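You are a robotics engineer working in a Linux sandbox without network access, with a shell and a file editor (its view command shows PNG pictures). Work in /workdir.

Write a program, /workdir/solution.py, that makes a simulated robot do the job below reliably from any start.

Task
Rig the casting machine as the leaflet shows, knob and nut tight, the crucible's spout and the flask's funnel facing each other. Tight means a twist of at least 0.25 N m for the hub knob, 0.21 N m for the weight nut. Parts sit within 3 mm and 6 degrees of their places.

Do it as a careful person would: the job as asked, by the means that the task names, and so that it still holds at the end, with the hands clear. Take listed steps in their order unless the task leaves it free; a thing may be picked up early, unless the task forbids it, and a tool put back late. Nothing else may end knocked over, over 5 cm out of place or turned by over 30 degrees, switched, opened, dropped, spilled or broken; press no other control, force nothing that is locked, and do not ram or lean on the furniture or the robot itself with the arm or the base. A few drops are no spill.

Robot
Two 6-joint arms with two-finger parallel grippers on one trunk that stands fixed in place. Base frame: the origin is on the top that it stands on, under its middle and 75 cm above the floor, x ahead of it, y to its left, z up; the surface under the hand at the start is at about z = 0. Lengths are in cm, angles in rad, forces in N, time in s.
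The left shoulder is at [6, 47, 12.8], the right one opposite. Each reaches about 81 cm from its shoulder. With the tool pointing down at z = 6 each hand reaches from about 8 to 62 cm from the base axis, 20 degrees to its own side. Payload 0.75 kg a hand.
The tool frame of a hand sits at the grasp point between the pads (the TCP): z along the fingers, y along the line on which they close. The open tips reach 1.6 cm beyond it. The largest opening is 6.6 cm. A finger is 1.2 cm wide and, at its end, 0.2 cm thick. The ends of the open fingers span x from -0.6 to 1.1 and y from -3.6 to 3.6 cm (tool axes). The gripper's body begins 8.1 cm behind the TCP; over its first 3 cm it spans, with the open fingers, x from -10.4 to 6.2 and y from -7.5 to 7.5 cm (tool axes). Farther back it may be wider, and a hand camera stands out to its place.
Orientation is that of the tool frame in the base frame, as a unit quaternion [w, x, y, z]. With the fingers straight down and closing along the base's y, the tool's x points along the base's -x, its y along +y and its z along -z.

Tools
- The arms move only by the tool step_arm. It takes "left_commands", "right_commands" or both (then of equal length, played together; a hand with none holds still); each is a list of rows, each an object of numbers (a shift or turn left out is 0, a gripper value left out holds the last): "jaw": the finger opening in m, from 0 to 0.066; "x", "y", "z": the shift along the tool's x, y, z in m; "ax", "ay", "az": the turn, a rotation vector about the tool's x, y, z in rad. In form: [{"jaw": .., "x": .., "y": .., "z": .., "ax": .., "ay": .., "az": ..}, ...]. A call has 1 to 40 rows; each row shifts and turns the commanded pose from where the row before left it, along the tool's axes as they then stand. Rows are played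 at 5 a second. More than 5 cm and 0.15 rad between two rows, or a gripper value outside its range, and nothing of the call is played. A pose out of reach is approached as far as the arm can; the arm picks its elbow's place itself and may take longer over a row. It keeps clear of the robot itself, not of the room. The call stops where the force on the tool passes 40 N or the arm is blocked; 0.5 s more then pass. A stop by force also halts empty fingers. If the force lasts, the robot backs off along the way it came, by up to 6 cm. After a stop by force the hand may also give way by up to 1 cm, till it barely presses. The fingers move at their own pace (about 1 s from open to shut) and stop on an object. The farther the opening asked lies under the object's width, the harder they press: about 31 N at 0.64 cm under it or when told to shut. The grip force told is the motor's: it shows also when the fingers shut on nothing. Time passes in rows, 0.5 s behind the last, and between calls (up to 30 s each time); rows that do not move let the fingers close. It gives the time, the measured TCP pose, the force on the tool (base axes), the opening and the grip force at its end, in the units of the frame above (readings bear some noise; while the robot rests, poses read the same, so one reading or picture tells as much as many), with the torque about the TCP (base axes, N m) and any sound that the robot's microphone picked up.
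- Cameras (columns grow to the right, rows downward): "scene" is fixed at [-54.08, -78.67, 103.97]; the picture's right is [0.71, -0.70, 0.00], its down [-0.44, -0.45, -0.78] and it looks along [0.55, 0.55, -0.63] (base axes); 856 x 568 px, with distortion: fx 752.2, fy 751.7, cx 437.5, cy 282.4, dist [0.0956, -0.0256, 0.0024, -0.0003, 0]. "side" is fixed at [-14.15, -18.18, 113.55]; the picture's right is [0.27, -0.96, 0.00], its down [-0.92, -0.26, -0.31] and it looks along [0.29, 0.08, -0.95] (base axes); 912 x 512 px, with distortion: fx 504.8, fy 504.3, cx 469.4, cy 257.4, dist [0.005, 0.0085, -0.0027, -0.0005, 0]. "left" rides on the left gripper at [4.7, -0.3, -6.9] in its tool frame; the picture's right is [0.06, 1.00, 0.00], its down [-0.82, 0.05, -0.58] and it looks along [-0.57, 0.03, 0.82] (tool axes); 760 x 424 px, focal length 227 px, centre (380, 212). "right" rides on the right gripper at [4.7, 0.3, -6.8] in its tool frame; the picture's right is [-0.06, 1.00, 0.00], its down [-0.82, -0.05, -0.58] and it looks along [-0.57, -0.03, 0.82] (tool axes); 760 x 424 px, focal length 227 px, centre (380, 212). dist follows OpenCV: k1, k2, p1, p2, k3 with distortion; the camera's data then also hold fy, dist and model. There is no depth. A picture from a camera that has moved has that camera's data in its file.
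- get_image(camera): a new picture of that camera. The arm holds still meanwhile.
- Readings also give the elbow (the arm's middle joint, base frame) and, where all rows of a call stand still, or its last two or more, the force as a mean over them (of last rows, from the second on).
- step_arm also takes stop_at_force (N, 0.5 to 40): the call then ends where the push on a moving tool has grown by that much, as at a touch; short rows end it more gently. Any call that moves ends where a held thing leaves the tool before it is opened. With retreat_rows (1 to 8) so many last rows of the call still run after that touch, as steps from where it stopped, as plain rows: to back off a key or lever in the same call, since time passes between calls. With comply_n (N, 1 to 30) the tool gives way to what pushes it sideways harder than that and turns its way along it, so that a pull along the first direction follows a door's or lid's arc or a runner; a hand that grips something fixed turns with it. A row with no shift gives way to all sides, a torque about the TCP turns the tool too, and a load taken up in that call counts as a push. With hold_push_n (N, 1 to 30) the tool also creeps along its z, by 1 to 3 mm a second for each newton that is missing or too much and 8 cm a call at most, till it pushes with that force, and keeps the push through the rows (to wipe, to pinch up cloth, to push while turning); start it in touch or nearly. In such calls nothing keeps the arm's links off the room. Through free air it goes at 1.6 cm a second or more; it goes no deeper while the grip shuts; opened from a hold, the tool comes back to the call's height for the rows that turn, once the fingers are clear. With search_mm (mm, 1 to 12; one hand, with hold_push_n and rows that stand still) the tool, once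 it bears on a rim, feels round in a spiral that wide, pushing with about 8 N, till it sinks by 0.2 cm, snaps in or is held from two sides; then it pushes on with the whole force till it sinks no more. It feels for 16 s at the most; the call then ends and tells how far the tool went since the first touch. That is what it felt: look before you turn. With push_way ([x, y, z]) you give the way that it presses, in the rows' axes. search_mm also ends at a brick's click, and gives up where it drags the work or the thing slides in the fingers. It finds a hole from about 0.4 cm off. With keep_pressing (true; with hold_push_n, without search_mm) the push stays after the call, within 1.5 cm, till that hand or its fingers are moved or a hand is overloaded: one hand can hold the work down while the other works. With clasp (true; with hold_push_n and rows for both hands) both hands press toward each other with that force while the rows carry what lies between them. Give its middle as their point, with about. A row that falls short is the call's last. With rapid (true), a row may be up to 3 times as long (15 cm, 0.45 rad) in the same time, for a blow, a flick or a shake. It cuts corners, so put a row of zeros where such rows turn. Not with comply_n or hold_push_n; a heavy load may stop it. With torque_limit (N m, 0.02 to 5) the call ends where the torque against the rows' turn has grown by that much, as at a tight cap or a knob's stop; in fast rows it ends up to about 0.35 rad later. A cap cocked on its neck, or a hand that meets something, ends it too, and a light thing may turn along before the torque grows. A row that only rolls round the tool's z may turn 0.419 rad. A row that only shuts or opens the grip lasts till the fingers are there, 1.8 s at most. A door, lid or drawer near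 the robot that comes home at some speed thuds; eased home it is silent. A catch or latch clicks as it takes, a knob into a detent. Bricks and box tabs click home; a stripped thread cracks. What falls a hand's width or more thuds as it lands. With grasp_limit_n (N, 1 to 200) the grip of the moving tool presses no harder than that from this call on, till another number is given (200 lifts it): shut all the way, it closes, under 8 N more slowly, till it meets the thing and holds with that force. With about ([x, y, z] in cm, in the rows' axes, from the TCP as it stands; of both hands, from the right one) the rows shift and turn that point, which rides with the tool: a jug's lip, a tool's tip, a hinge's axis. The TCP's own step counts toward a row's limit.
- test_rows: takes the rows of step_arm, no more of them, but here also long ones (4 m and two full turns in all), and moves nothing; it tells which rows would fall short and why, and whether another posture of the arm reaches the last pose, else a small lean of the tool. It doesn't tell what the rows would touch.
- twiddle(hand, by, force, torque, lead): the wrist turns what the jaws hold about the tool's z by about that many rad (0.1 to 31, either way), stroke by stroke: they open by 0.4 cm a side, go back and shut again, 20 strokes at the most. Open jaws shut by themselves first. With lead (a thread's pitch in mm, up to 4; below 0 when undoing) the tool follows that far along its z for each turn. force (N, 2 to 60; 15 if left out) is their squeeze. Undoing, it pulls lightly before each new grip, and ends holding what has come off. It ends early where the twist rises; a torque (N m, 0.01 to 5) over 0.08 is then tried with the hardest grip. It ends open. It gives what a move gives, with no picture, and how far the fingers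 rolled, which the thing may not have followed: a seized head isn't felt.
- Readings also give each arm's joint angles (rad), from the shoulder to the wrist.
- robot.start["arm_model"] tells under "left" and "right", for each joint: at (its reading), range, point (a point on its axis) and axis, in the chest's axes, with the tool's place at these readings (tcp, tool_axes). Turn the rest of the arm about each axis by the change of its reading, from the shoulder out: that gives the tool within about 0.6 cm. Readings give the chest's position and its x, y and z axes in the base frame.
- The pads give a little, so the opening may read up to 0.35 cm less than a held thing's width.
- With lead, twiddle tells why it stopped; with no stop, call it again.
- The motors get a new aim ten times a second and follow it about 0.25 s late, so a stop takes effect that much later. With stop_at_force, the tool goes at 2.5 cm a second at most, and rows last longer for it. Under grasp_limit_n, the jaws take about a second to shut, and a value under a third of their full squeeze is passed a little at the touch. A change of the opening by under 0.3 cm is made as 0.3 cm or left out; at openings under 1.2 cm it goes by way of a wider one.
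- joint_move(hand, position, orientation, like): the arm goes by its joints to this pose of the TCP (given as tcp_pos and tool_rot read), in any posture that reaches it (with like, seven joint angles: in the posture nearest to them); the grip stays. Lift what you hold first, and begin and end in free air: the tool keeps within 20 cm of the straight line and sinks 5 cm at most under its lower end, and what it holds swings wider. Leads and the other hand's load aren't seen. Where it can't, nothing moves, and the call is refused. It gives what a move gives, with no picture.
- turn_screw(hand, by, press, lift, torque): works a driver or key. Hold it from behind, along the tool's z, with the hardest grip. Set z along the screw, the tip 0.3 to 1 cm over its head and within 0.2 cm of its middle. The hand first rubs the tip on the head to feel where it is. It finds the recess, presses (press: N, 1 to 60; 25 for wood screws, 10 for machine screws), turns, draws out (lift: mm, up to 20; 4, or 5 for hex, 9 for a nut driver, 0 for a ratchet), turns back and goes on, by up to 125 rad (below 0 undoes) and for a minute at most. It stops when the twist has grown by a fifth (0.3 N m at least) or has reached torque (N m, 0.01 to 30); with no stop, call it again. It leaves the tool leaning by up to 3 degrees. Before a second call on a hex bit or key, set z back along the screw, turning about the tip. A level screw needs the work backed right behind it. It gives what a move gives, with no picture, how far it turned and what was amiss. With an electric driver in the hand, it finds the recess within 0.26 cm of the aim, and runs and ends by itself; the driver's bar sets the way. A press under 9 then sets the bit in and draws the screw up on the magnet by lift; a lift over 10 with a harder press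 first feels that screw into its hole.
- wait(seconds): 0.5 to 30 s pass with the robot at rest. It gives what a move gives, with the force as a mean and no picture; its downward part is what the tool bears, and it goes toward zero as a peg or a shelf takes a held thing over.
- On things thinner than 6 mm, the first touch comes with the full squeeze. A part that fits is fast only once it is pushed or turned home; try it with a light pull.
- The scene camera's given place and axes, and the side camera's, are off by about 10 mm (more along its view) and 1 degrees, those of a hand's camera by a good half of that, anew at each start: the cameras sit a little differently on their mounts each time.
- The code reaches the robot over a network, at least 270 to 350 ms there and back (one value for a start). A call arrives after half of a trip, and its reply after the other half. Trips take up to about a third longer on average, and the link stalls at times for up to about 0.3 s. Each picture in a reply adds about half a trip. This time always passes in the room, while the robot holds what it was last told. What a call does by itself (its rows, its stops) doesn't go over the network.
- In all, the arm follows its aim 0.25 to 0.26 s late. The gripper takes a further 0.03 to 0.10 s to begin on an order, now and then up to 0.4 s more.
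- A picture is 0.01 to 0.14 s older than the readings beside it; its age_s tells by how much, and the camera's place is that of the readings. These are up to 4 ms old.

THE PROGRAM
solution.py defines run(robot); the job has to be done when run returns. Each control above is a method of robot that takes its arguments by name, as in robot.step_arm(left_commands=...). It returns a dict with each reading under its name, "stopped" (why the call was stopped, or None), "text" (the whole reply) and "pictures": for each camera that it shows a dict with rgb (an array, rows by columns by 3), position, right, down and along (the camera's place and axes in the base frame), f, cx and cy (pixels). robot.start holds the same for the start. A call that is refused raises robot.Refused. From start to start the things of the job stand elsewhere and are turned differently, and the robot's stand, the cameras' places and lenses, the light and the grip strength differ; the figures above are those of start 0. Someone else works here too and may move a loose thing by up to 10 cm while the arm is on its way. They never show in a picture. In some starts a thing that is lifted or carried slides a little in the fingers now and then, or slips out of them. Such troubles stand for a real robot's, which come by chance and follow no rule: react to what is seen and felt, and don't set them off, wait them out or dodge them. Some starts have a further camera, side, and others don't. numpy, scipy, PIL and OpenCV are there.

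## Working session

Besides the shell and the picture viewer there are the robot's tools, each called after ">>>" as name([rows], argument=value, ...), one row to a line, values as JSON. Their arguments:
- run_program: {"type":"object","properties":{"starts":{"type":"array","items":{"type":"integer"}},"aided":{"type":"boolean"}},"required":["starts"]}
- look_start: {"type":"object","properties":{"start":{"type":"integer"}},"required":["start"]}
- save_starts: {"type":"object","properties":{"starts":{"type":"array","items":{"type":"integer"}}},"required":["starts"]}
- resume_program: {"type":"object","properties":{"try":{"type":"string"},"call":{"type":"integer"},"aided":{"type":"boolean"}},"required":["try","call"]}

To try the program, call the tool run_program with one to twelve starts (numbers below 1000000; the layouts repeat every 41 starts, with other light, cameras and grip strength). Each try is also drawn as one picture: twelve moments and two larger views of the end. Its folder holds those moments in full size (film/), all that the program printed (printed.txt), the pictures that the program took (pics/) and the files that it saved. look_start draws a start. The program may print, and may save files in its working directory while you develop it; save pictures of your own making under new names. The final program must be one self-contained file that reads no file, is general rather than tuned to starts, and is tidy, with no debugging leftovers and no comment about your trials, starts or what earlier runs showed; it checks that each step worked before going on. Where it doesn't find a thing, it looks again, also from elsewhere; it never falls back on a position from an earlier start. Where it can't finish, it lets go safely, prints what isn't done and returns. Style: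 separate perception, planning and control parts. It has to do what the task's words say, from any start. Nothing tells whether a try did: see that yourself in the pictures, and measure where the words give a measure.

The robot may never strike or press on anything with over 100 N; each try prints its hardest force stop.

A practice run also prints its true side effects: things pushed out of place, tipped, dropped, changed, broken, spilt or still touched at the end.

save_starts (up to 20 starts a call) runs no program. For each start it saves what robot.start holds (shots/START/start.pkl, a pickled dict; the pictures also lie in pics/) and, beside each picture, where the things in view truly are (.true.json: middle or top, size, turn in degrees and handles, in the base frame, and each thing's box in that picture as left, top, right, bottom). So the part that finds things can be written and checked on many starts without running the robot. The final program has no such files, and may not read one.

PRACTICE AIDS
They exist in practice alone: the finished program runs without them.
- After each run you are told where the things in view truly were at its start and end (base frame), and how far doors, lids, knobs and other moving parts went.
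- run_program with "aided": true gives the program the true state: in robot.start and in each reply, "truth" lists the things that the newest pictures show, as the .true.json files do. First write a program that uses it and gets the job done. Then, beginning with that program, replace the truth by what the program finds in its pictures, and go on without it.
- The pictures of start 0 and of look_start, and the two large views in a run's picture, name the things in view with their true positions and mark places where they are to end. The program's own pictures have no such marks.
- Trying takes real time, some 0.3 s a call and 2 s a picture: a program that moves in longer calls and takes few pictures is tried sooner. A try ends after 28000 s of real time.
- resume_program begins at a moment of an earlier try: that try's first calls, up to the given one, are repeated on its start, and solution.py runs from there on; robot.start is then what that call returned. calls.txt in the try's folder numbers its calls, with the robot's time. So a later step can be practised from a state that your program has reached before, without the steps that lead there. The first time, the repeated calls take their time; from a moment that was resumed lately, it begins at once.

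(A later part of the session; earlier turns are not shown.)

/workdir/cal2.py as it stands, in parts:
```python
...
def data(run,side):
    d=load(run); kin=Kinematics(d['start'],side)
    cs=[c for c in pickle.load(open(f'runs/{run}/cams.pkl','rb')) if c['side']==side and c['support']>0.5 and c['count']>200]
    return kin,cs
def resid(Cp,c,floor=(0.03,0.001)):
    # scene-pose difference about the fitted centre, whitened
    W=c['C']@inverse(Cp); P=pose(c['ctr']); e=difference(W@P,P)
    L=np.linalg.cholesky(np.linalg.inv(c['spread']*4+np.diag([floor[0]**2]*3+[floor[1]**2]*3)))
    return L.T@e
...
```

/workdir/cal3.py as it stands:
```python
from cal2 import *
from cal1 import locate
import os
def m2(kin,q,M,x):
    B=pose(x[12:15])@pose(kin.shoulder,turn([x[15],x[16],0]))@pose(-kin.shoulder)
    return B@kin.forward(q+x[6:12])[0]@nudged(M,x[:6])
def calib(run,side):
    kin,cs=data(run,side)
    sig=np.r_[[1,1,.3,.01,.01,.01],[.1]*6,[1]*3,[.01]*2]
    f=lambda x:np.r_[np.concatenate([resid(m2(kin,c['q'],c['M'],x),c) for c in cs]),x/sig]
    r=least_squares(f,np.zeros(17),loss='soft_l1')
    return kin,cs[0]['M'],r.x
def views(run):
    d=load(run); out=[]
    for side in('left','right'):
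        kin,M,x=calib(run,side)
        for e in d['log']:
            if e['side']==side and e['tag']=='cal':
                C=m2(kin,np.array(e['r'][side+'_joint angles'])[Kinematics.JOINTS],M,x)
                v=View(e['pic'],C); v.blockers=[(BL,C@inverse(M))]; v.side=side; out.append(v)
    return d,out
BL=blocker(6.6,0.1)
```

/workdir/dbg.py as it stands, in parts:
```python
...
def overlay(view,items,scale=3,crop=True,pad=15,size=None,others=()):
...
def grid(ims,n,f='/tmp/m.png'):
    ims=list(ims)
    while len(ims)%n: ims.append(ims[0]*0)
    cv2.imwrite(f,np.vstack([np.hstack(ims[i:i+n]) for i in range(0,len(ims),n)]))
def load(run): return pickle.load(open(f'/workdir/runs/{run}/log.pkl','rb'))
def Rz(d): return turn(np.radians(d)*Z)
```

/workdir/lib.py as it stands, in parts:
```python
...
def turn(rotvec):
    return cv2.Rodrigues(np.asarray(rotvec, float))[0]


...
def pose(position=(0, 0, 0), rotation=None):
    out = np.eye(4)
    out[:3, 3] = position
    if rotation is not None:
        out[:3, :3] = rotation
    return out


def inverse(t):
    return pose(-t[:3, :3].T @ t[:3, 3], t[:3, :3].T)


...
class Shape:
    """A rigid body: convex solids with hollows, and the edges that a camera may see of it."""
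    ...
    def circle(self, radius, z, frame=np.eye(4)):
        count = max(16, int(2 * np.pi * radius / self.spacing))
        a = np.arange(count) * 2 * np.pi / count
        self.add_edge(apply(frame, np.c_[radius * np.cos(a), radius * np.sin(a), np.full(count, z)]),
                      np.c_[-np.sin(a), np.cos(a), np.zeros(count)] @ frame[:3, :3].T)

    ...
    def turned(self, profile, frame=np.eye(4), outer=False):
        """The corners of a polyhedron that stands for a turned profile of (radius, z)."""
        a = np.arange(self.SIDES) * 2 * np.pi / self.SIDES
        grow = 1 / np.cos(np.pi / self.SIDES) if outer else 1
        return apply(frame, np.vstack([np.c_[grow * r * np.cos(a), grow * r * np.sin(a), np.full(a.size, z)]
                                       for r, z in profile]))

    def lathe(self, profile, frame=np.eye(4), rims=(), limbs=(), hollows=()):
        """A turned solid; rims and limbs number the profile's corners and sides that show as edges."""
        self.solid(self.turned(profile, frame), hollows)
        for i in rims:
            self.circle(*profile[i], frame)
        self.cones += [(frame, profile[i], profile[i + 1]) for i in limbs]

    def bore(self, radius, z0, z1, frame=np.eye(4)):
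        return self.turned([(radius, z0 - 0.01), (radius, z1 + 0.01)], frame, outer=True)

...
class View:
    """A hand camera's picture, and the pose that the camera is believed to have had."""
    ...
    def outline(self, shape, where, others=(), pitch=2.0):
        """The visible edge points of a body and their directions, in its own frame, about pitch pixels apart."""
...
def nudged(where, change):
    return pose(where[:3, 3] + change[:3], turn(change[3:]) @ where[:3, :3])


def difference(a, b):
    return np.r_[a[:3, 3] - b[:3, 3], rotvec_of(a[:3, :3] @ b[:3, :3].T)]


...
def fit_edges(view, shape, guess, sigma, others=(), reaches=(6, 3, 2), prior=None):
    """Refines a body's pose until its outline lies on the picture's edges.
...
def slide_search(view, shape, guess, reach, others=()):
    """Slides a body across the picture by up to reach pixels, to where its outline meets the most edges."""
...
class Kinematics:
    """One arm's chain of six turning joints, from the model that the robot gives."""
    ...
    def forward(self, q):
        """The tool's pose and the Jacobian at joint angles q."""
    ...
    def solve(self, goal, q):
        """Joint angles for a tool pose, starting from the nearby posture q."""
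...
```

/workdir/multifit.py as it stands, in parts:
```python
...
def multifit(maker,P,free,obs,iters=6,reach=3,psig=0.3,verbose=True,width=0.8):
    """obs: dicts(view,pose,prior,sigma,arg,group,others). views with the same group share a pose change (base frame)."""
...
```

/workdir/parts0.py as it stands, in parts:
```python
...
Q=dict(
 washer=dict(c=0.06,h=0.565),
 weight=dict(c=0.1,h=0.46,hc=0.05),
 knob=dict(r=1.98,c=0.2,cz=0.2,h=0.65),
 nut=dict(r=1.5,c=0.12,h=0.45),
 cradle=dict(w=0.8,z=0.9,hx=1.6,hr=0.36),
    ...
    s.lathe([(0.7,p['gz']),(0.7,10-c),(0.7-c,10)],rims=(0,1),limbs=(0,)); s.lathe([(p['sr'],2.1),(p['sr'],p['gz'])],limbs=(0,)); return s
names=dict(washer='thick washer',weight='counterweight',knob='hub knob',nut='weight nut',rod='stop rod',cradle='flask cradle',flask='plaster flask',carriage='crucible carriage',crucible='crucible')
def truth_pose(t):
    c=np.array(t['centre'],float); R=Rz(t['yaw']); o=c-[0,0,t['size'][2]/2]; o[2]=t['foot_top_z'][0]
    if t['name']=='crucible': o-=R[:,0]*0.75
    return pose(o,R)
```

View /tmp/m.png

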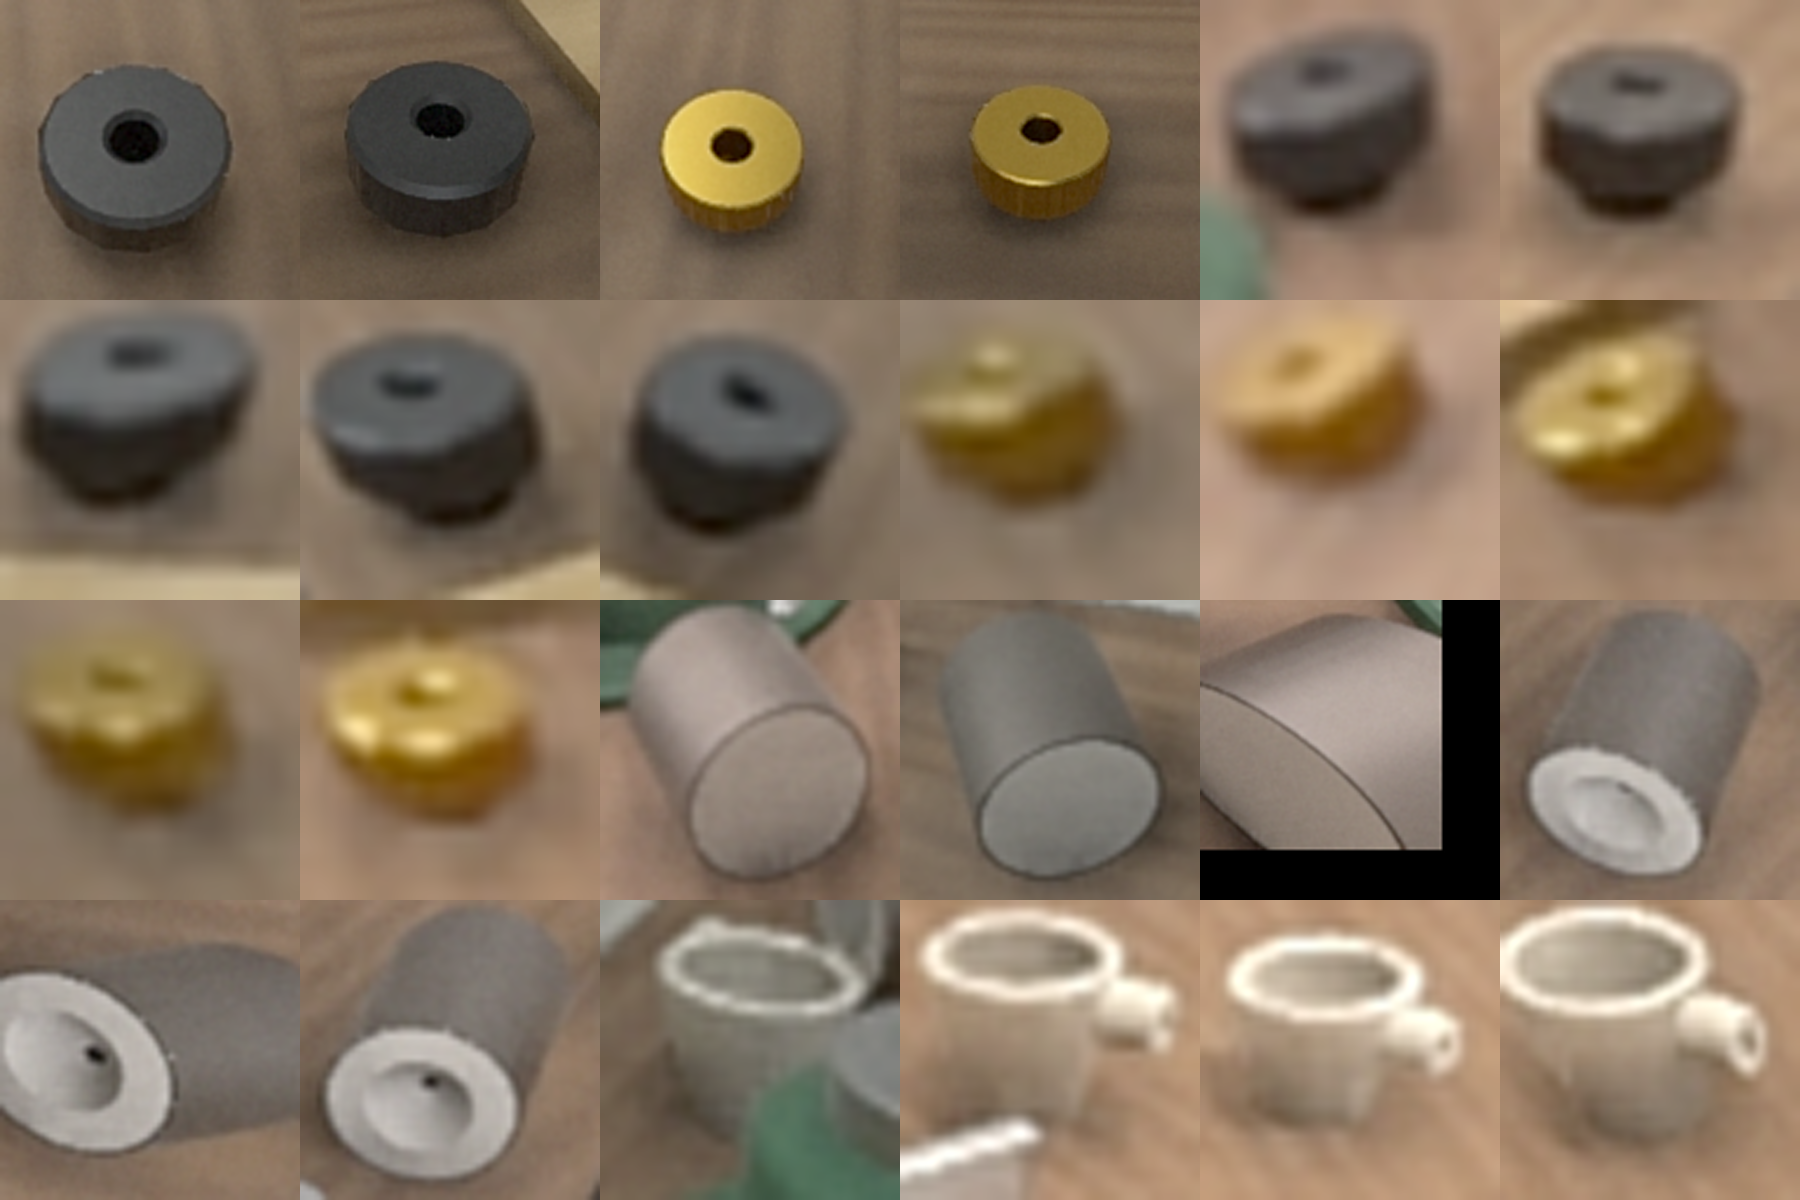

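```bash
cd /workdir && cat > /tmp/a.py <<'E'
from cal3 import *
import parts0
def knob(p):
    s=Shape(); c=p['c'];r=p['r']; s.lathe([(r,p['bz']),(r,2.2-p['cz']),(r-c,2.2)],rims=(0,1,2),limbs=(0,),hollows=[s.bore(p['h'],0,2.2)]); s.circle(p['h'],2.2)
    s.lathe([(p['br'],0),(p['br'],p['bz'])],rims=(0,),limbs=(0,)); return s
def nut(p):
    s=Shape(); r=p['r']; s.lathe([(r,p['bz']),(r,1.6)],rims=(0,1),limbs=(0,),hollows=[s.bore(p['h'],0,1.6)]); s.circle(p['h'],1.6)
    s.lathe([(p['br'],0),(p['br'],p['bz'])],rims=(0,),limbs=(0,)); return s
def weight(p):
    s=Shape(); s.lathe([(p['r'],p['z0']),(p['r'],p['z1']),(p['r']-.1,1.4)],rims=(0,1),limbs=(0,),hollows=[s.bore(p['h'],0,1.4)]); s.circle(p['h'],1.4); return s
def washer(p):
    s=Shape(); s.lathe([(p['r'],0),(p['r'],0.8)],rims=(1,),hollows=[s.bore(p['h'],0,0.8)]); s.circle(p['h'],0.8); return s
def crucible(p):
    s=Shape()
    hol=[s.turned([(p['fr'],p['fz']),(p['ri']+0.01,3.71)],outer=True)]
    s.lathe([(p['r0'],0),(p['r2'],p['z2'])],rims=(0,),limbs=(0,),hollows=hol)
    s.lathe([(p['r2'],p['z2']),(p['r1'],p['z1']),(p['r1']-.1,3.7)],rims=(1,),limbs=(0,),hollows=hol); s.circle(p['ri'],3.7)
    s.circle(p['fr'],p['fz'])
    s.lathe([(p['sr'],2.3),(p['sr'],p['tip'])],pose([0,0,p['sz']],turn(Y*np.pi/2)),rims=(1,),limbs=(0,))
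    return s
def flask(p):
    s=Shape(); f=pose([0,0,2.5],turn(Y*np.pi/2)); s.lathe([(p['r'],-p['l']),(p['r'],p['l'])],f,rims=(0,1),limbs=(0,)); s.circle(p['fr'],-p['l'],f); return s
def rod(p):
    s=Shape()
    s.lathe([(p['r'],p['gz']),(p['r'],p['z1']),(p['r']-.15,10)],rims=(0,1),limbs=(0,)); s.lathe([(p['sr'],2.1),(p['sr'],p['gz'])],limbs=(0,)); return s
Q['knob'].update(bz=.7,br=1.2); Q['nut']=dict(r=1.48,h=.45,bz=.5,br=1.0); Q['weight']=dict(r=2.3,z0=.1,z1=1.3,h=.47); Q['washer']=dict(r=1.5,h=.55)
Q['crucible']=dict(r0=1.6,r2=1.8,z2=1.6,r1=2.4,z1=3.6,ri=1.97,sz=2.8,sr=.7,fz=.7,fr=1.25,tip=3.85); Q['flask']=dict(r=2.5,l=2.75,fr=1.5); Q['rod']=dict(r=.7,gz=7.6,z1=9.85,sr=.4)
allv=[(views(r)) for r in ('009_start1','009_start28','009_start39')]
d8=load('008_start1'); ims=[]
for tag in Q:
    mk=globals().get(tag) or getattr(parts0,tag); obs=[]; S=mk(Q[tag])
    for d,vs in allv:
      for t in d['start']['truth']:
        if t['name']!=names[tag]: continue
        T=truth_pose(t); vv=sorted(vs,key=lambda v:-len(v.outline(S,T)[0]))[:8]
        obs+=[dict(view=v,pose=T.copy(),prior=T,sigma=[.07,.07,.03,.003,.003,.02]) for v in vv]
    for e in d8['log']:
        if e['tag']!=tag: continue
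        v=View(e['pic']); ts=[t for t in d8['start']['truth'] if t['name']==names[tag]]
        T0=truth_pose(min(ts,key=lambda t:np.linalg.norm(np.array(t['centre'])-e['tool'][:3,3])))
        sg=[1,1,1,.06,.06,.06]; F=fit_edges(v,S,slide_search(v,S,T0,45)[0],sg,reaches=(8,6,3,2),prior=T0)
        obs.append(dict(view=v,pose=F.pose,prior=T0,sigma=sg))
    print(tag,end=' ')
    Q[tag]=multifit(mk,Q[tag],list(Q[tag]),obs,iters=8,reach=4)
    for o in (obs[0],obs[-1]): ims.append(overlay(o['view'],[(mk(Q[tag]),o['pose'])],scale=6,pad=6,size=(300,300)))
grid(ims,6)
E
./py /tmp/a.py
```

```text
washer support 0.88 rms 0.16 r=1.463(2) h=0.572(2)
weight support 0.71 rms 0.28 r=2.236(1) z0=0.039(7) z1=1.373(6) h=0.488(3)
knob support 0.64 rms 0.28 r=2.012(2) c=0.149(2) cz=0.171(5) h=0.672(3) bz=0.913(8) br=1.111(20)
nut support 0.74 rms 0.25 r=1.465(3) h=0.438(4) bz=0.535(10) br=0.857(30)
cradle support 0.73 rms 0.20 w=0.827(3) z=0.909(5) hx=1.400(4) hr=0.354(3)
carriage support 0.70 rms 0.29 t=0.883(5) ro=2.221(2) ri=1.800(2) c=0.033(5) hx=1.390(5) hr=0.344(3)
crucible support 0.74 rms 0.20 r0=1.567(6) r2=1.925(32) z2=2.664(84) r1=2.444(2) z1=3.697(4) ri=2.030(2) sz=2.826(10) sr=0.692(3) fz=0.685(17) fr=1.283(5) tip=3.816(5)
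flask support 0.56 rms 0.31 r=2.485(2) l=2.742(2) fr=1.496(12)
rod support 0.67 rms 0.24 r=0.703(3) gz=7.718(16) z1=9.810(15) sr=0.407(3)
```

View /tmp/m.png

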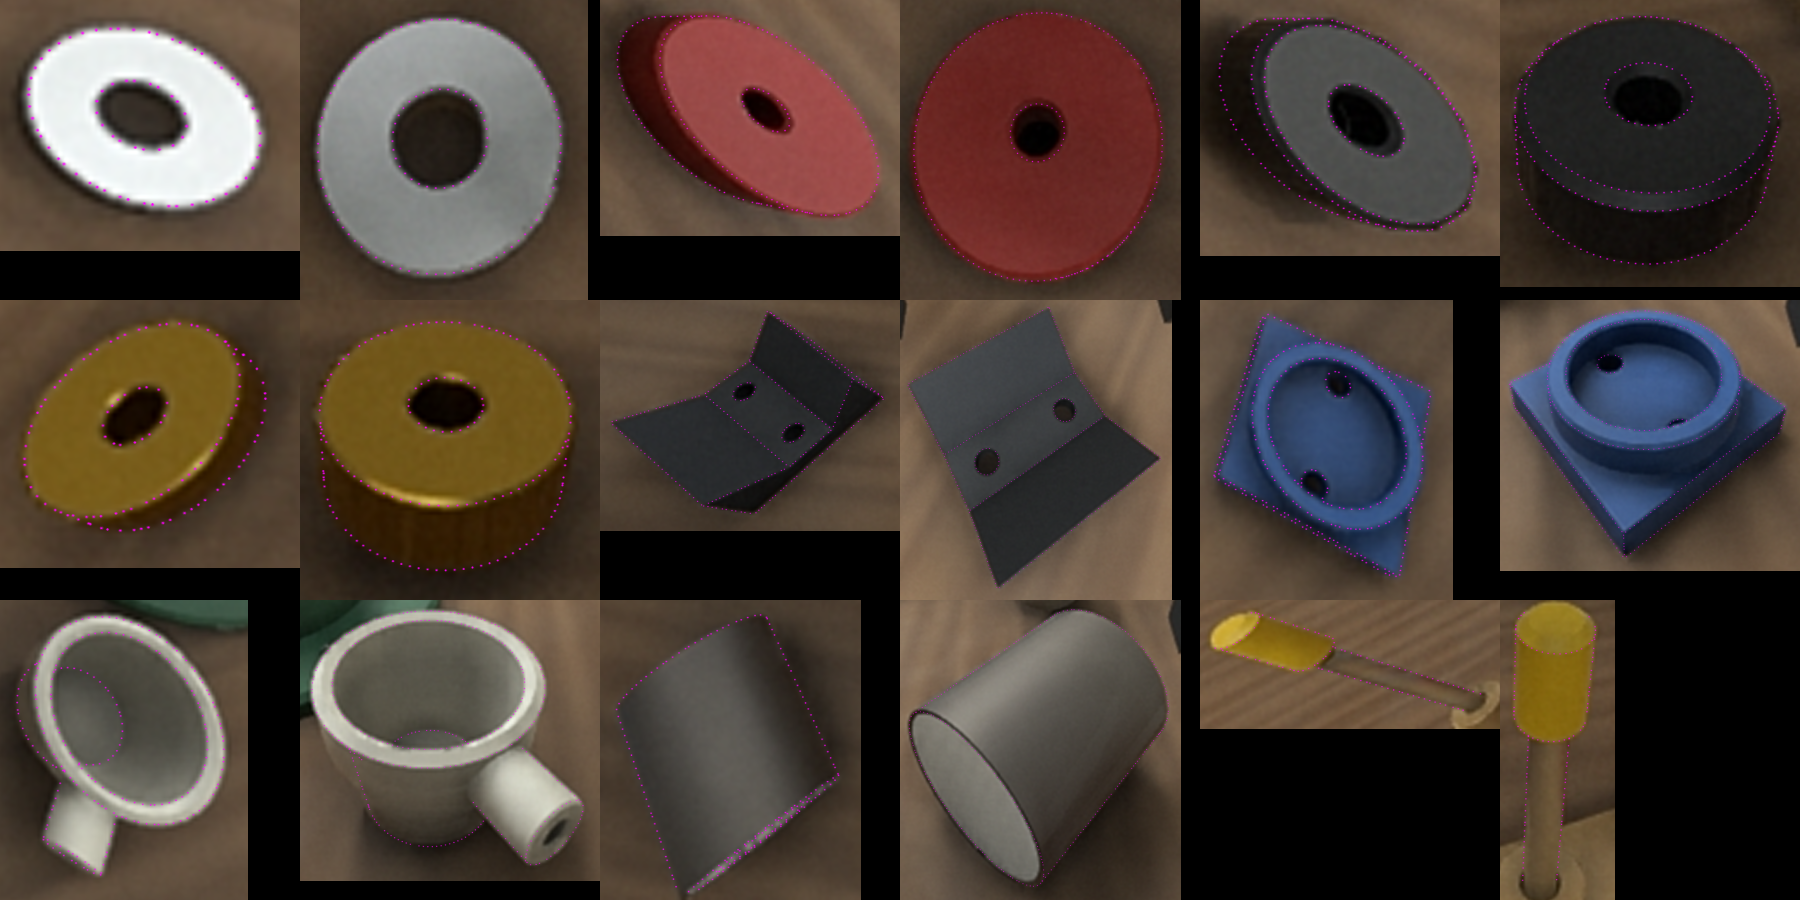

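```bash
cd /workdir
cat > alltruth.py <<'E'
import json,glob,pickle,numpy as np
def truth(s):
    out={}
    for f in glob.glob(f'/workdir/shots/{s}/pics/*.true.json'):
        j=json.load(open(f)); j=j if isinstance(j,list) else j.get('things',j)
        for t in j: out[(t['name'],tuple(t['centre']))]={k:v for k,v in t.items() if k!='box'}
    return list(out.values())
E
cat > /tmp/a.py <<'E'
from dbg import *
from alltruth import truth
ims=[]
col={'counterweight':(0,0,255),'thick washer':(160,160,160),'hub knob':(0,0,0),'weight nut':(0,190,255),'stop rod':(255,0,255),'flask cradle':(60,60,60),'plaster flask':(120,100,100),'crucible carriage':(255,0,0),'crucible':(0,160,160),'casting arm':(200,120,0)}
other={}
for s in range(40):
    im=np.full((240,380,3),255,np.uint8); k=2.8
    P=lambda p:tuple(np.round([(78-p[1])*k,(75-p[0])*k]).astype(int))
    T=truth(s); 
    for t in T:
        c=np.array(t['centre']); R=Rz(t['yaw'])[:2,:2]; h=np.array(t['size'][:2])/2
        pts=np.array([P(c[:2]+R@(h*sg)) for sg in((1,1),(1,-1),(-1,-1),(-1,1))])
        cl=col.get(t['name'],(120,200,200))
        if t['name'] not in col: other.setdefault(t['name'],[]).append(t['centre']+t['size'])
        if t['name'] in('counterweight','thick washer','hub knob','weight nut','stop rod'): cv2.circle(im,P(c),int(h[0]*k),cl,-1 if t['tilt']<3 else 1)
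        else: cv2.polylines(im,[pts],True,cl,2 if t['name'] in col else 1)
        if t['name']=='flask chock':
            b=c+[3,24.5,0]; cv2.circle(im,P(b),int(7.6*k),(0,160,0),1); cv2.rectangle(im,P(b+[1.8,14.2,0]),P(b+[-1.8,-17.8,0]),(0,160,0),1)
    for sg in(1,-1): cv2.circle(im,P((6,47*sg)),int(57*k),(200,200,255),1); cv2.circle(im,P((6,47*sg)),int(7*k),(0,0,0),1)
    cv2.circle(im,P((0,0)),int(5.5*k),(0,0,0),1); cv2.putText(im,str(s),(5,20),0,.7,(0,0,0),2); cv2.rectangle(im,(0,0),(379,239),(0,0,0))
    ims.append(im)
grid(ims,5)
for n,v in other.items(): v=np.array(v); print(n,len(v),v.min(0),v.max(0))
E
./py /tmp/a.py
```

```text
flask chock 39 [ 24.5 -28.    1.2   4.4   5.2   2.4] [34.5 -8.   1.2  4.4  5.2  2.4]
arm rest 38 [ 14.3 -11.1   0.6  21.2   5.    1.2] [26.8 27.8  0.6 21.2  5.   1.2]
weight board 27 [26.3 17.3  1.5 13.  25.   3. ] [46.9 53.5  1.5 13.  25.   3. ]
casting machine leaflet 28 [54.7 -8.3 13.3 42.  19.3 26.5] [62.  16.5 13.3 42.  19.3 26.5]
stepped stick 17 [ 27.  -56.5   8.    3.4   3.4  13.9] [ 37.  -26.5   8.    3.4   3.4  13.9]
end knob 8 [ 29.5 -56.5   2.    1.9   1.9   1.9] [ 29.5 -26.5   2.    1.9   1.9   1.9]
stick board 2 [ 23.5 -56.5   1.    8.   14.    2. ] [ 33.5 -51.5   1.    8.   14.    2. ]
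thumb nut 1 [21.7 69.5  2.   3.   3.   1.6] [21.7 69.5  2.   3.   3.   1.6]
```

View /tmp/m.png

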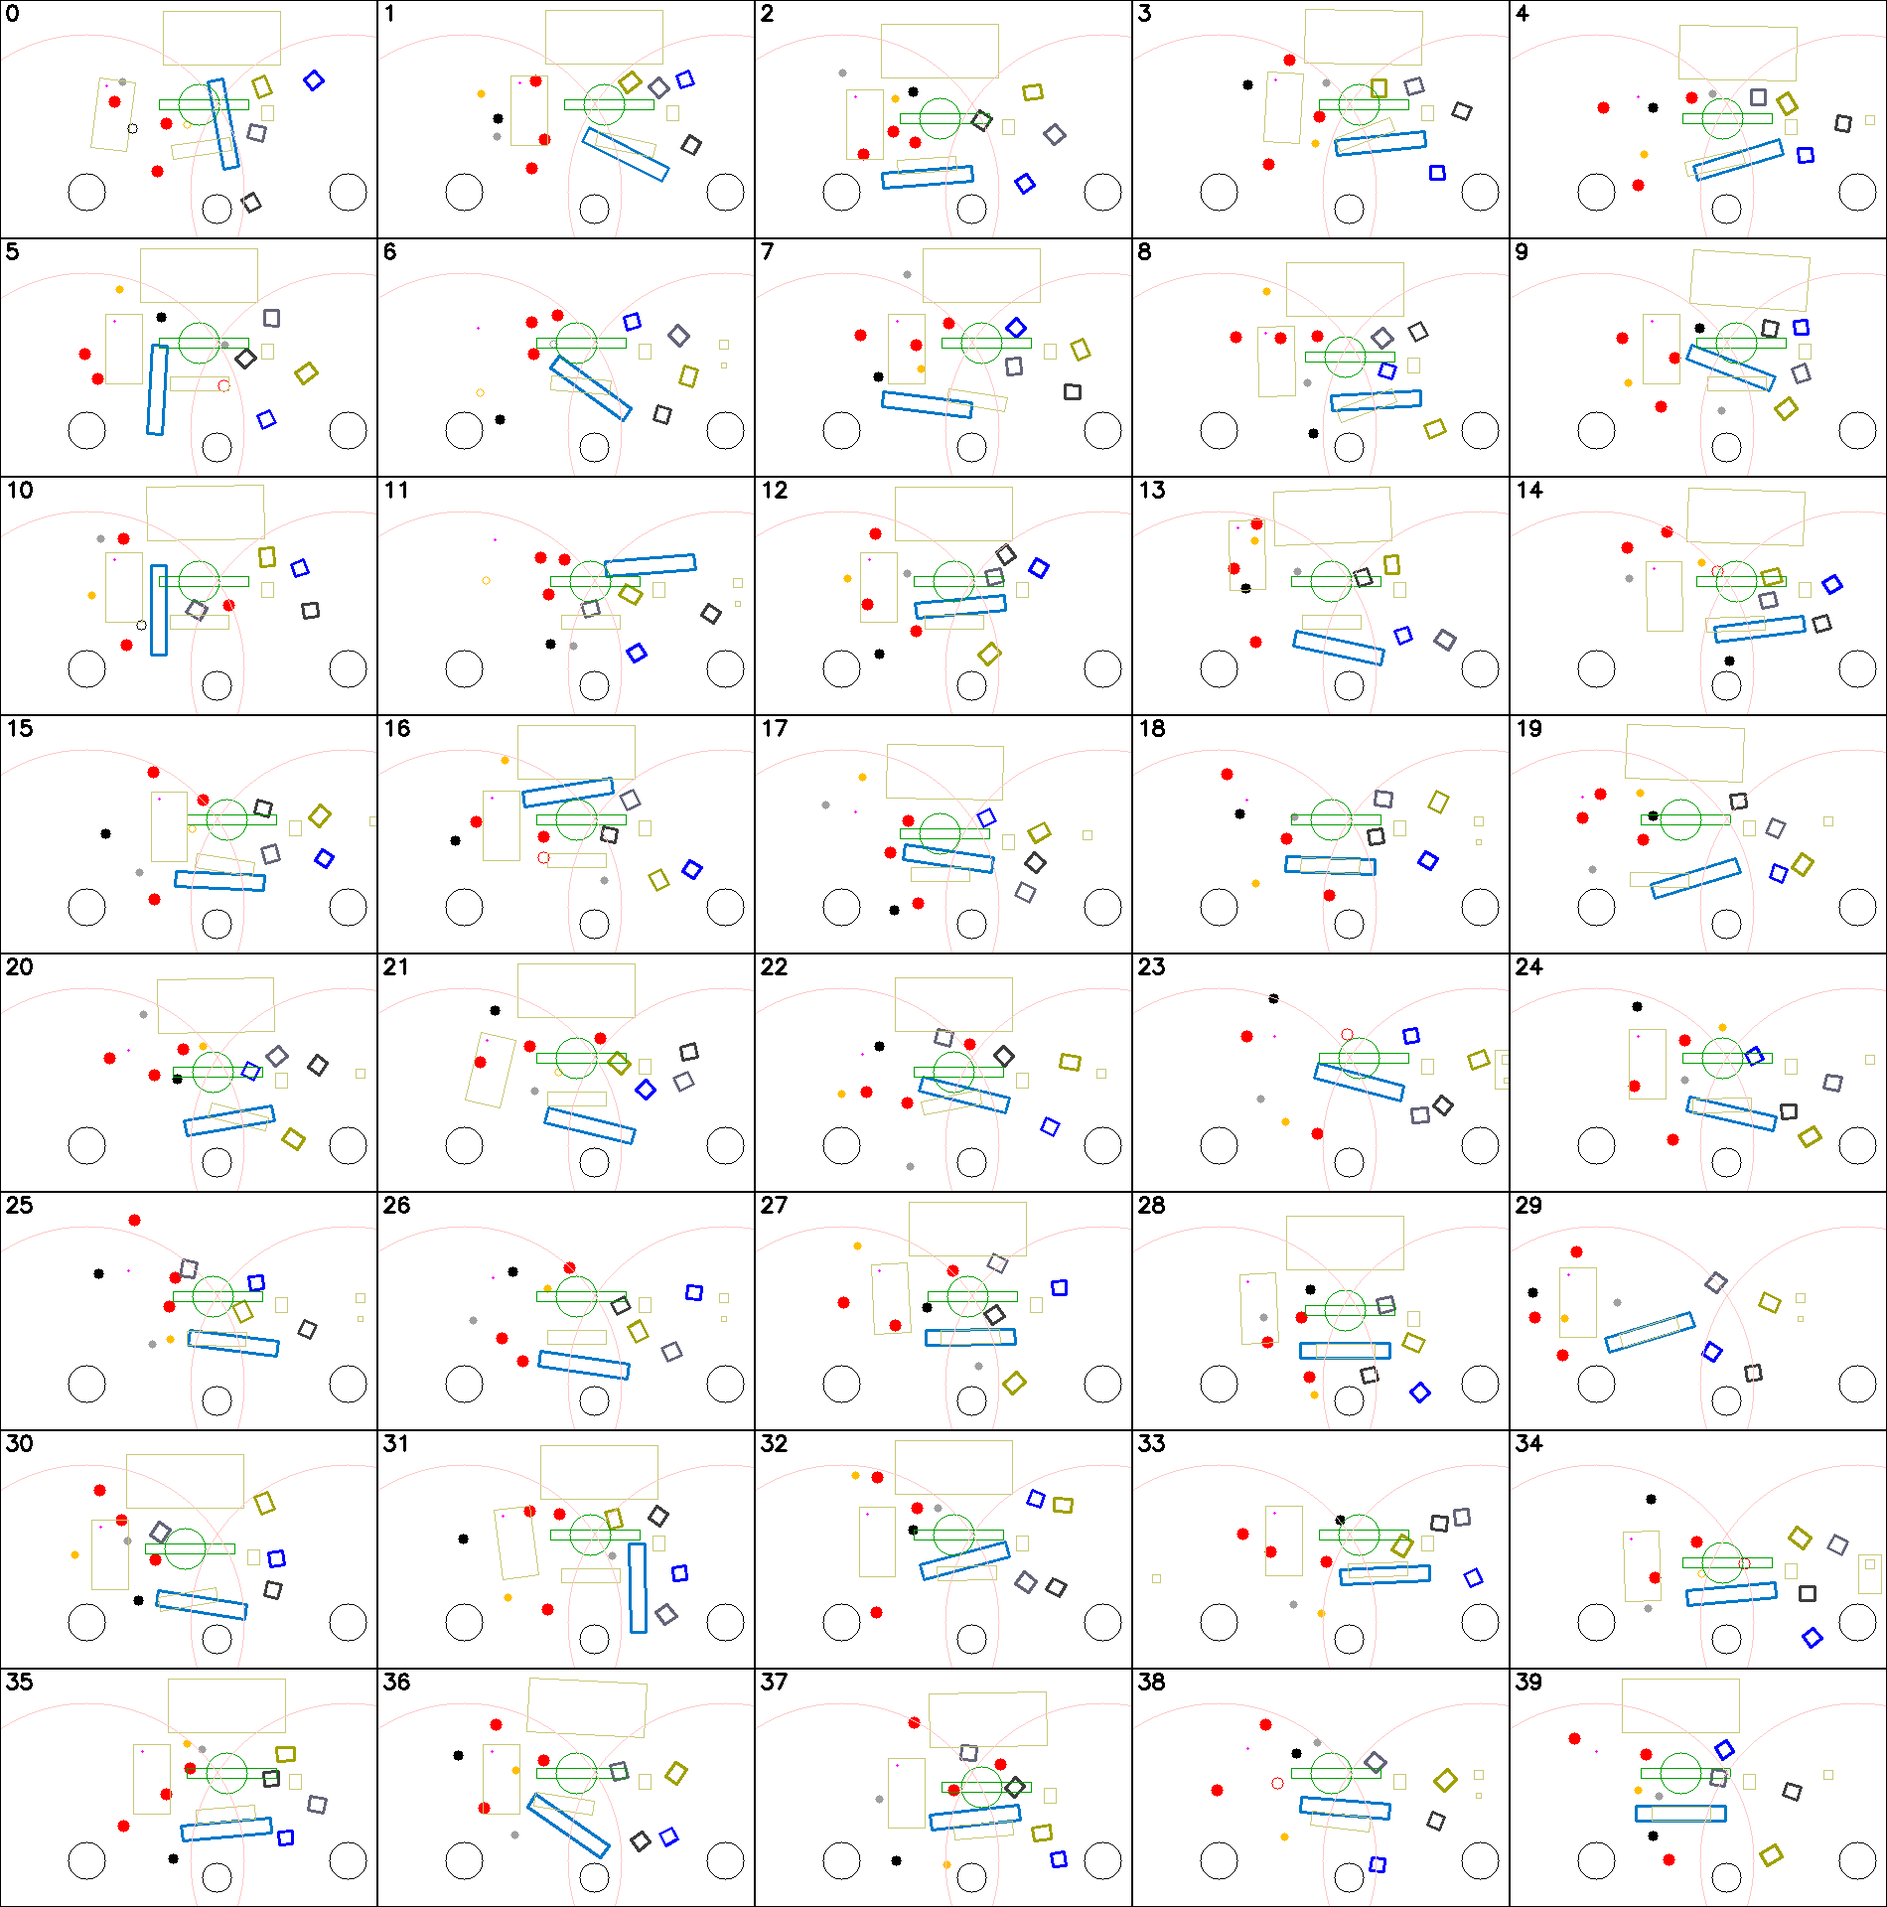

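```bash
cd /workdir && df -h . | tail -1; du -sh runs shots; cat > /tmp/a.py <<'E'
from dbg import *
np.set_printoptions(precision=4)
d=load('009_start1'); m=d['start']['arm_model']
for s in ('left','right'): print(np.array(m[s]['range']),m[s]['at'],np.array(m[s]['axis']))
e=d['log'][8]; print({k:v for k,v in e['pic'].items() if k!='rgb'}); print(e['r']['text'])
kin=Kinematics(d['start'],'left'); M=inverse(kin.forward(np.array(d['start']['left_joint angles'])[kin.JOINTS])[0])@View(d['start']['pictures']['left']).camera
for e in d['log'][5:15]:
    q=np.array(e['r']['left_joint angles'])[kin.JOINTS]; print((kin.solve(View(e['pic']).camera@inverse(M),q)-q)*1000)
E
./py /tmp/a.py
```

```text
/dev/vda        252G  2.2G   79G   3% /
508M	runs
271M	shots
[[-3.0543  3.0543]
 [-1.8151  1.2217]
 [ 0.      0.    ]
 [ 0.0349  3.1067]
 [-3.0543  3.0543]
 [-1.8326  2.1991]
 [-3.0543  3.0543]] [1.09519, 0.61139, 0.0, 0.588, 0.00157, 1.96751, 1.08629] [[ 0.      0.     -1.    ]
 [ 0.889   0.4579  0.    ]
 [ 0.      0.      0.    ]
 [ 0.889   0.4579  0.    ]
 [-0.4267  0.8284 -0.363 ]
 [ 0.8892  0.4574 -0.0014]
 [ 0.0128 -0.0218  0.9997]]
[[-3.0543  3.0543]
 [-1.8151  1.2217]
 [ 0.      0.    ]
 [ 0.0349  3.1067]
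 [-3.0543  3.0543]
 [-1.8326  2.1991]
 [-3.0543  3.0543]] [0.87197, 0.08796, 0.0, 1.38457, 0.0, 1.6893, 0.86621] [[ 0.      0.      1.    ]
 [-0.7656  0.6433  0.    ]
 [ 0.      0.      0.    ]
 [-0.7656  0.6433  0.    ]
 [ 0.6402  0.7619  0.0981]
 [-0.7656  0.6433  0.    ]
 [-0.0129 -0.0155 -0.9998]]
{'position': array([36.  , 39.07, 25.94]), 'right': array([ 0.9111, -0.4084, -0.056 ]), 'down': array([-0.2858, -0.7237,  0.6282]), 'along': array([-0.2971, -0.5563, -0.776 ]), 'f': 227.0, 'cx': 380.0, 'cy': 212.0, 'age_s': 0.133}
clock: 41.0
left_tcp_pos: [33.56, 34.6, 19.38]
left_tool_rot: [-0.004, 0.854, 0.518, -0.044]
left_contact_force: [2.2, -1.2, 0.9]
left_mean force: [1.56, -1.07, 0.92]
left_ft_torque: [0.0, 0.01, 0.06]
left_finger_gap: 6.55
left_finger_force: 0.1
left_joint angles: [0.379, -0.141, 0.0, 1.848, 0.065, 1.494, -1.679]
left_elbow: [7.5, 46.39, 43.29]
right_tcp_pos: [27.93, -45.05, 30.28]
right_tool_rot: [0.006, -0.002, 1.0, -0.003]
right_contact_force: [-0.1, -0.2, 0.4]
right_mean force: [0.37, 0.12, 0.06]
right_ft_torque: [0.0, 0.01, -0.04]
right_finger_gap: 6.6
right_finger_force: 0.0
right_joint angles: [0.094, -0.433, 0.0, 1.744, -0.005, 1.822, 0.087]
right_elbow: [-1.2, -47.71, 42.5]
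left joints allow a turn about the tool's z of: [1.222, -4.712]
chest position: [-0.01, 0.0, 12.8]
chest axes: [[1.0, 0.0, 0.0], [0.0, 1.0, 0.0], [0.0, 0.0, 1.0]]
[ -0.9631   6.5638 -11.6531   0.723    5.065   -0.1955]
[ 1.8227 -0.5748 -0.9919 -0.8874 -0.334   2.8055]
[ 0.8926 -1.4284  0.7345 -0.06    0.2509  1.5316]
[ 5.1751  3.5463 -4.3497 -0.1844  1.2893  5.3005]
[ 3.8529  0.6767 -1.8617 -0.2927  1.2008  4.8863]
[ 4.3419  5.6592 -7.4852 -1.4659  3.8635  5.3149]
[ 4.3399  4.46   -7.3795 -0.2864  1.9626  6.4314]
[ 5.278   5.5295 -8.4493 -5.8575  2.8338  8.5324]
[ 4.5409  7.1436 -9.7296 -1.203   3.9768  4.7718]
[-0.7011  2.7673 -2.2552  0.9516 -0.8279 -1.318 ]
```

```bash
cd /workdir && cat > /tmp/a.py <<'E'
from cal3 import *
for run in ('009_start1','009_start28','009_start39'):
  d=load(run)
  for side in ('left','right'):
    kin,cs=data(run,side)
    M=inverse(kin.forward(np.array(d['start'][side+'_joint angles'])[kin.JOINTS])[0])@View(d['start']['pictures'][side]).camera
    for c in cs: c['q2']=kin.solve(View(d['log'][c['i']]['pic']).camera@inverse(M),c['q'])
    for key in ('q','q2'):
        sig=np.r_[[1,1,1,.01,.01,.01],[.1]*6,[1]*3,[.01]*2]
        f=lambda x:np.r_[np.concatenate([resid(m2(kin,c[key],c['M'],x),c) for c in cs]),x/sig]
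        r=least_squares(f,np.zeros(17),loss='soft_l1'); x=r.x.copy(); x[3:12]*=57.3; x[15:]*=57.3
        print(run,side,key,'%.1f'%r.cost,x)
    print('  mean',np.mean([c['q2']-c['q'] for c in cs],0)*1000,'sd',np.std([c['q2']-c['q'] for c in cs],0)*1000)
E
./py /tmp/a.py
```

```text
009_start1 left q 73.5 [ 0.4  -0.01  0.05  0.1   0.04 -0.01 -0.3  -0.17  0.32  1.05  0.03  0.87  0.14  0.08  0.14 -0.04 -0.03]
009_start1 left q2 56.3 [ 0.44 -0.12 -0.12  0.03  0.03 -0.01 -0.3  -0.03  0.14  1.06  0.17  0.82  0.13  0.19 -0.1  -0.11 -0.07]
  mean [ 1.46  3.16 -4.55 -0.33  1.39  2.45] sd [2.82 3.36 4.75 1.48 2.4  3.15]
009_start1 right q 104.6 [ 0.31 -0.04  0.03 -0.21  0.29 -0.03  0.57  1.34 -1.13 -1.66  1.91 -4.17  0.22 -0.03  0.17  0.45 -0.25]
009_start1 right q2 86.0 [ 0.3  -0.1  -0.08 -0.18  0.26 -0.03  0.55  1.22 -0.96 -1.62  1.86 -4.09  0.22  0.03  0.03  0.34 -0.3 ]
  mean [-1.25 -0.69 -1.15  0.6   1.41 -2.58] sd [1.25 1.48 1.88 1.1  1.3  1.56]
009_start28 left q 84.2 [ 0.47  0.02  0.73  0.23  0.16  0.01 -0.73  0.44  0.33  2.51  2.23 -1.56  0.92  0.27  0.17 -0.37 -0.38]
009_start28 left q2 67.5 [ 0.36  0.05  0.55  0.27  0.12  0.01 -0.74  0.32  0.34  2.54  2.28 -1.58  0.84  0.28  0.01 -0.28 -0.38]
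  mean [-1.09  3.83 -4.    0.27  0.45 -0.73] sd [2.33 2.97 4.18 0.97 1.58 2.49]
009_start28 right q 66.5 [ 0.4  -0.   -0.11 -0.14  0.09 -0.    0.04 -0.23  0.18 -0.49  0.14 -0.4  -0.    0.05  0.15  0.06  0.48]
009_start28 right q2 53.6 [ 0.36 -0.02 -0.06 -0.12  0.18 -0.    0.06 -0.37  0.14 -0.4   0.25 -0.36  0.03  0.03  0.08 -0.04  0.43]
  mean [-0.68  1.17 -3.03  0.09  2.11 -1.12] sd [1.27 1.49 1.91 1.1  1.84 1.7 ]
009_start39 left q 115.7 [ 0.3  -0.   -0.1   0.15  0.23  0.01  0.46  0.02  0.61 -1.39 -0.18 -0.63  0.16 -0.17 -0.06 -0.06 -0.35]
009_start39 left q2 100.3 [ 0.37  0.09 -0.21  0.08  0.26  0.    0.4   0.14  0.61 -1.29 -0.21 -0.74  0.23 -0.29 -0.17 -0.13 -0.46]
  mean [-0.22 -4.03  4.51 -0.73  0.04  0.46] sd [2.91 2.06 2.59 1.01 1.48 2.96]
009_start39 right q 88.9 [ 0.24  0.04  0.3  -0.26  0.1  -0.01  0.28 -0.36  0.67 -1.33  0.33 -0.85  0.24  0.24  0.11 -0.29 -0.32]
009_start39 right q2 77.5 [ 0.29  0.06  0.14 -0.28  0.   -0.01  0.38 -0.52  0.49 -1.38  0.59 -0.75  0.33  0.21 -0.1  -0.41 -0.21]
  mean [ 0.91 -0.13  1.7   0.34 -1.61  0.88] sd [1.28 1.2  1.63 1.42 1.45 1.23]
```

```bash
cd /workdir && cat > /tmp/a.py <<'E'
from cal3 import *
for run in ('009_start1','009_start28','009_start39'):
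  d=load(run)
  for side in ('left','right'):
    kin,cs=data(run,side)
    M0=inverse(kin.forward(np.array(d['start'][side+'_joint angles'])[kin.JOINTS])[0])@View(d['start']['pictures'][side]).camera
    Ms=[inverse(e['tool'])@View(e['pic']).camera for e in d['log'] if e['side']==side]
    D=np.array([difference(M,M0) for M in Ms])*[10,10,10,1e3,1e3,1e3]
    M=nudged(M0,np.median(D,0)/[10,10,10,1e3,1e3,1e3])
    print(run,side,'M0',M0[:3,3],'median',np.median(D,0),'sd',D.std(0),'first',D[0])
    for c in cs: c['q2']=kin.solve(View(d['log'][c['i']]['pic']).camera@inverse(M),c['q'])
    print('  mean',np.mean([c['q2']-c['q'] for c in cs],0)*1000,'sd',np.std([c['q2']-c['q'] for c in cs],0)*1000)
    print('  ',d['start'][side+'_tcp_pos'],kin.forward(np.array(d['start'][side+'_joint angles'])[kin.JOINTS])[0][:3,3],kin.tool[:3,3], np.array(d['start'][side+'_joint angles'])-d['start']['arm_model'][side]['at'])
E
./py /tmp/a.py
```

```text
009_start1 left M0 [ 4.75 -0.4  -6.89] median [-0.75  0.53 -0.16  0.99  0.16 -0.87] sd [0.71 0.77 0.31 0.88 0.81 1.13] first [-0.96  0.15 -0.43  0.98 -0.28 -2.53]
  mean [ 1.53  2.92 -4.01 -0.41  1.05  1.69] sd [1.17 1.98 3.29 0.91 1.56 1.6 ]
   [28.67, 2.93, 24.87] [28.71  2.95 24.89] [28.66  2.93 24.87] [-0. -0.  0.  0.  0. -0. -0.]
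009_start1 right M0 [ 4.66  0.25 -6.84] median [ 0.37  0.28 -0.51 -1.3  -0.75 -1.44] sd [0.38 0.33 0.26 1.1  1.03 0.88] first [-0.18  0.29 -0.27 -1.92 -1.02  0.12]
  mean [-1.13 -0.24  0.08  0.26 -0.4  -1.01] sd [0.75 0.77 0.98 0.74 0.91 0.93]
   [30.45, -17.91, 25.13] [ 30.43 -17.87  25.19] [ 30.46 -17.9   25.14] [ 0. -0.  0. -0.  0. -0. -0.]
009_start28 left M0 [ 4.59 -0.27 -6.95] median [ 0.87 -0.3   0.54 -0.63  0.76 -0.26] sd [0.81 0.61 0.4  0.84 0.7  0.77] first [ 0.18 -0.85  1.12  0.01  1.48  0.03]
  mean [-1.11  3.42 -5.15  0.13  2.06 -0.95] sd [1.05 1.22 1.91 0.59 0.9  1.24]
   [34.47, 7.68, 24.96] [34.44  7.68 24.9 ] [34.46  7.71 24.96] [ 0.  0.  0.  0.  0. -0.  0.]
009_start28 right M0 [ 4.67  0.27 -6.84] median [ 0.12  0.07 -0.33 -0.46 -1.33 -0.35] sd [0.39 0.26 0.34 0.82 0.85 0.98] first [-0.03  0.57 -0.13 -0.6  -1.7  -1.32]
  mean [-0.63  1.09 -1.61  0.03  0.6  -0.69] sd [0.88 0.86 0.94 0.56 0.92 1.21]
   [30.84, -17.23, 25.14] [ 30.83 -17.21  25.16] [ 30.84 -17.21  25.13] [ 0. -0.  0.  0. -0. -0. -0.]
009_start39 left M0 [ 4.78 -0.18 -6.93] median [-0.52 -0.39  0.04  0.7  -0.47 -0.5 ] sd [0.78 1.1  0.36 1.16 0.89 0.8 ] first [-0.55  0.61 -0.67  0.7  -1.69 -0.8 ]
  mean [-0.28 -4.15  4.72 -0.85 -0.02 -0.1 ] sd [1.89 1.23 1.93 0.63 1.35 1.93]
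   [31.13, 16.81, 25.1] [31.15 16.83 25.12] [31.12 16.82 25.11] [-0.  0.  0. -0. -0.  0.  0.]
009_start39 right M0 [ 4.74  0.28 -6.94] median [-0.17  0.15  0.32  0.39  1.47  0.  ] sd [0.32 0.23 0.27 1.19 0.81 0.86] first [-0.27  0.18  0.05 -0.99  1.71  1.09]
  mean [ 0.49 -0.58  0.82  0.68 -0.82  0.43] sd [0.91 0.65 0.99 0.94 0.87 0.96]
   [33.82, -9.77, 24.96] [33.78 -9.75 24.94] [33.8  -9.75 24.96] [-0. -0.  0.  0.  0. -0.  0.]
```

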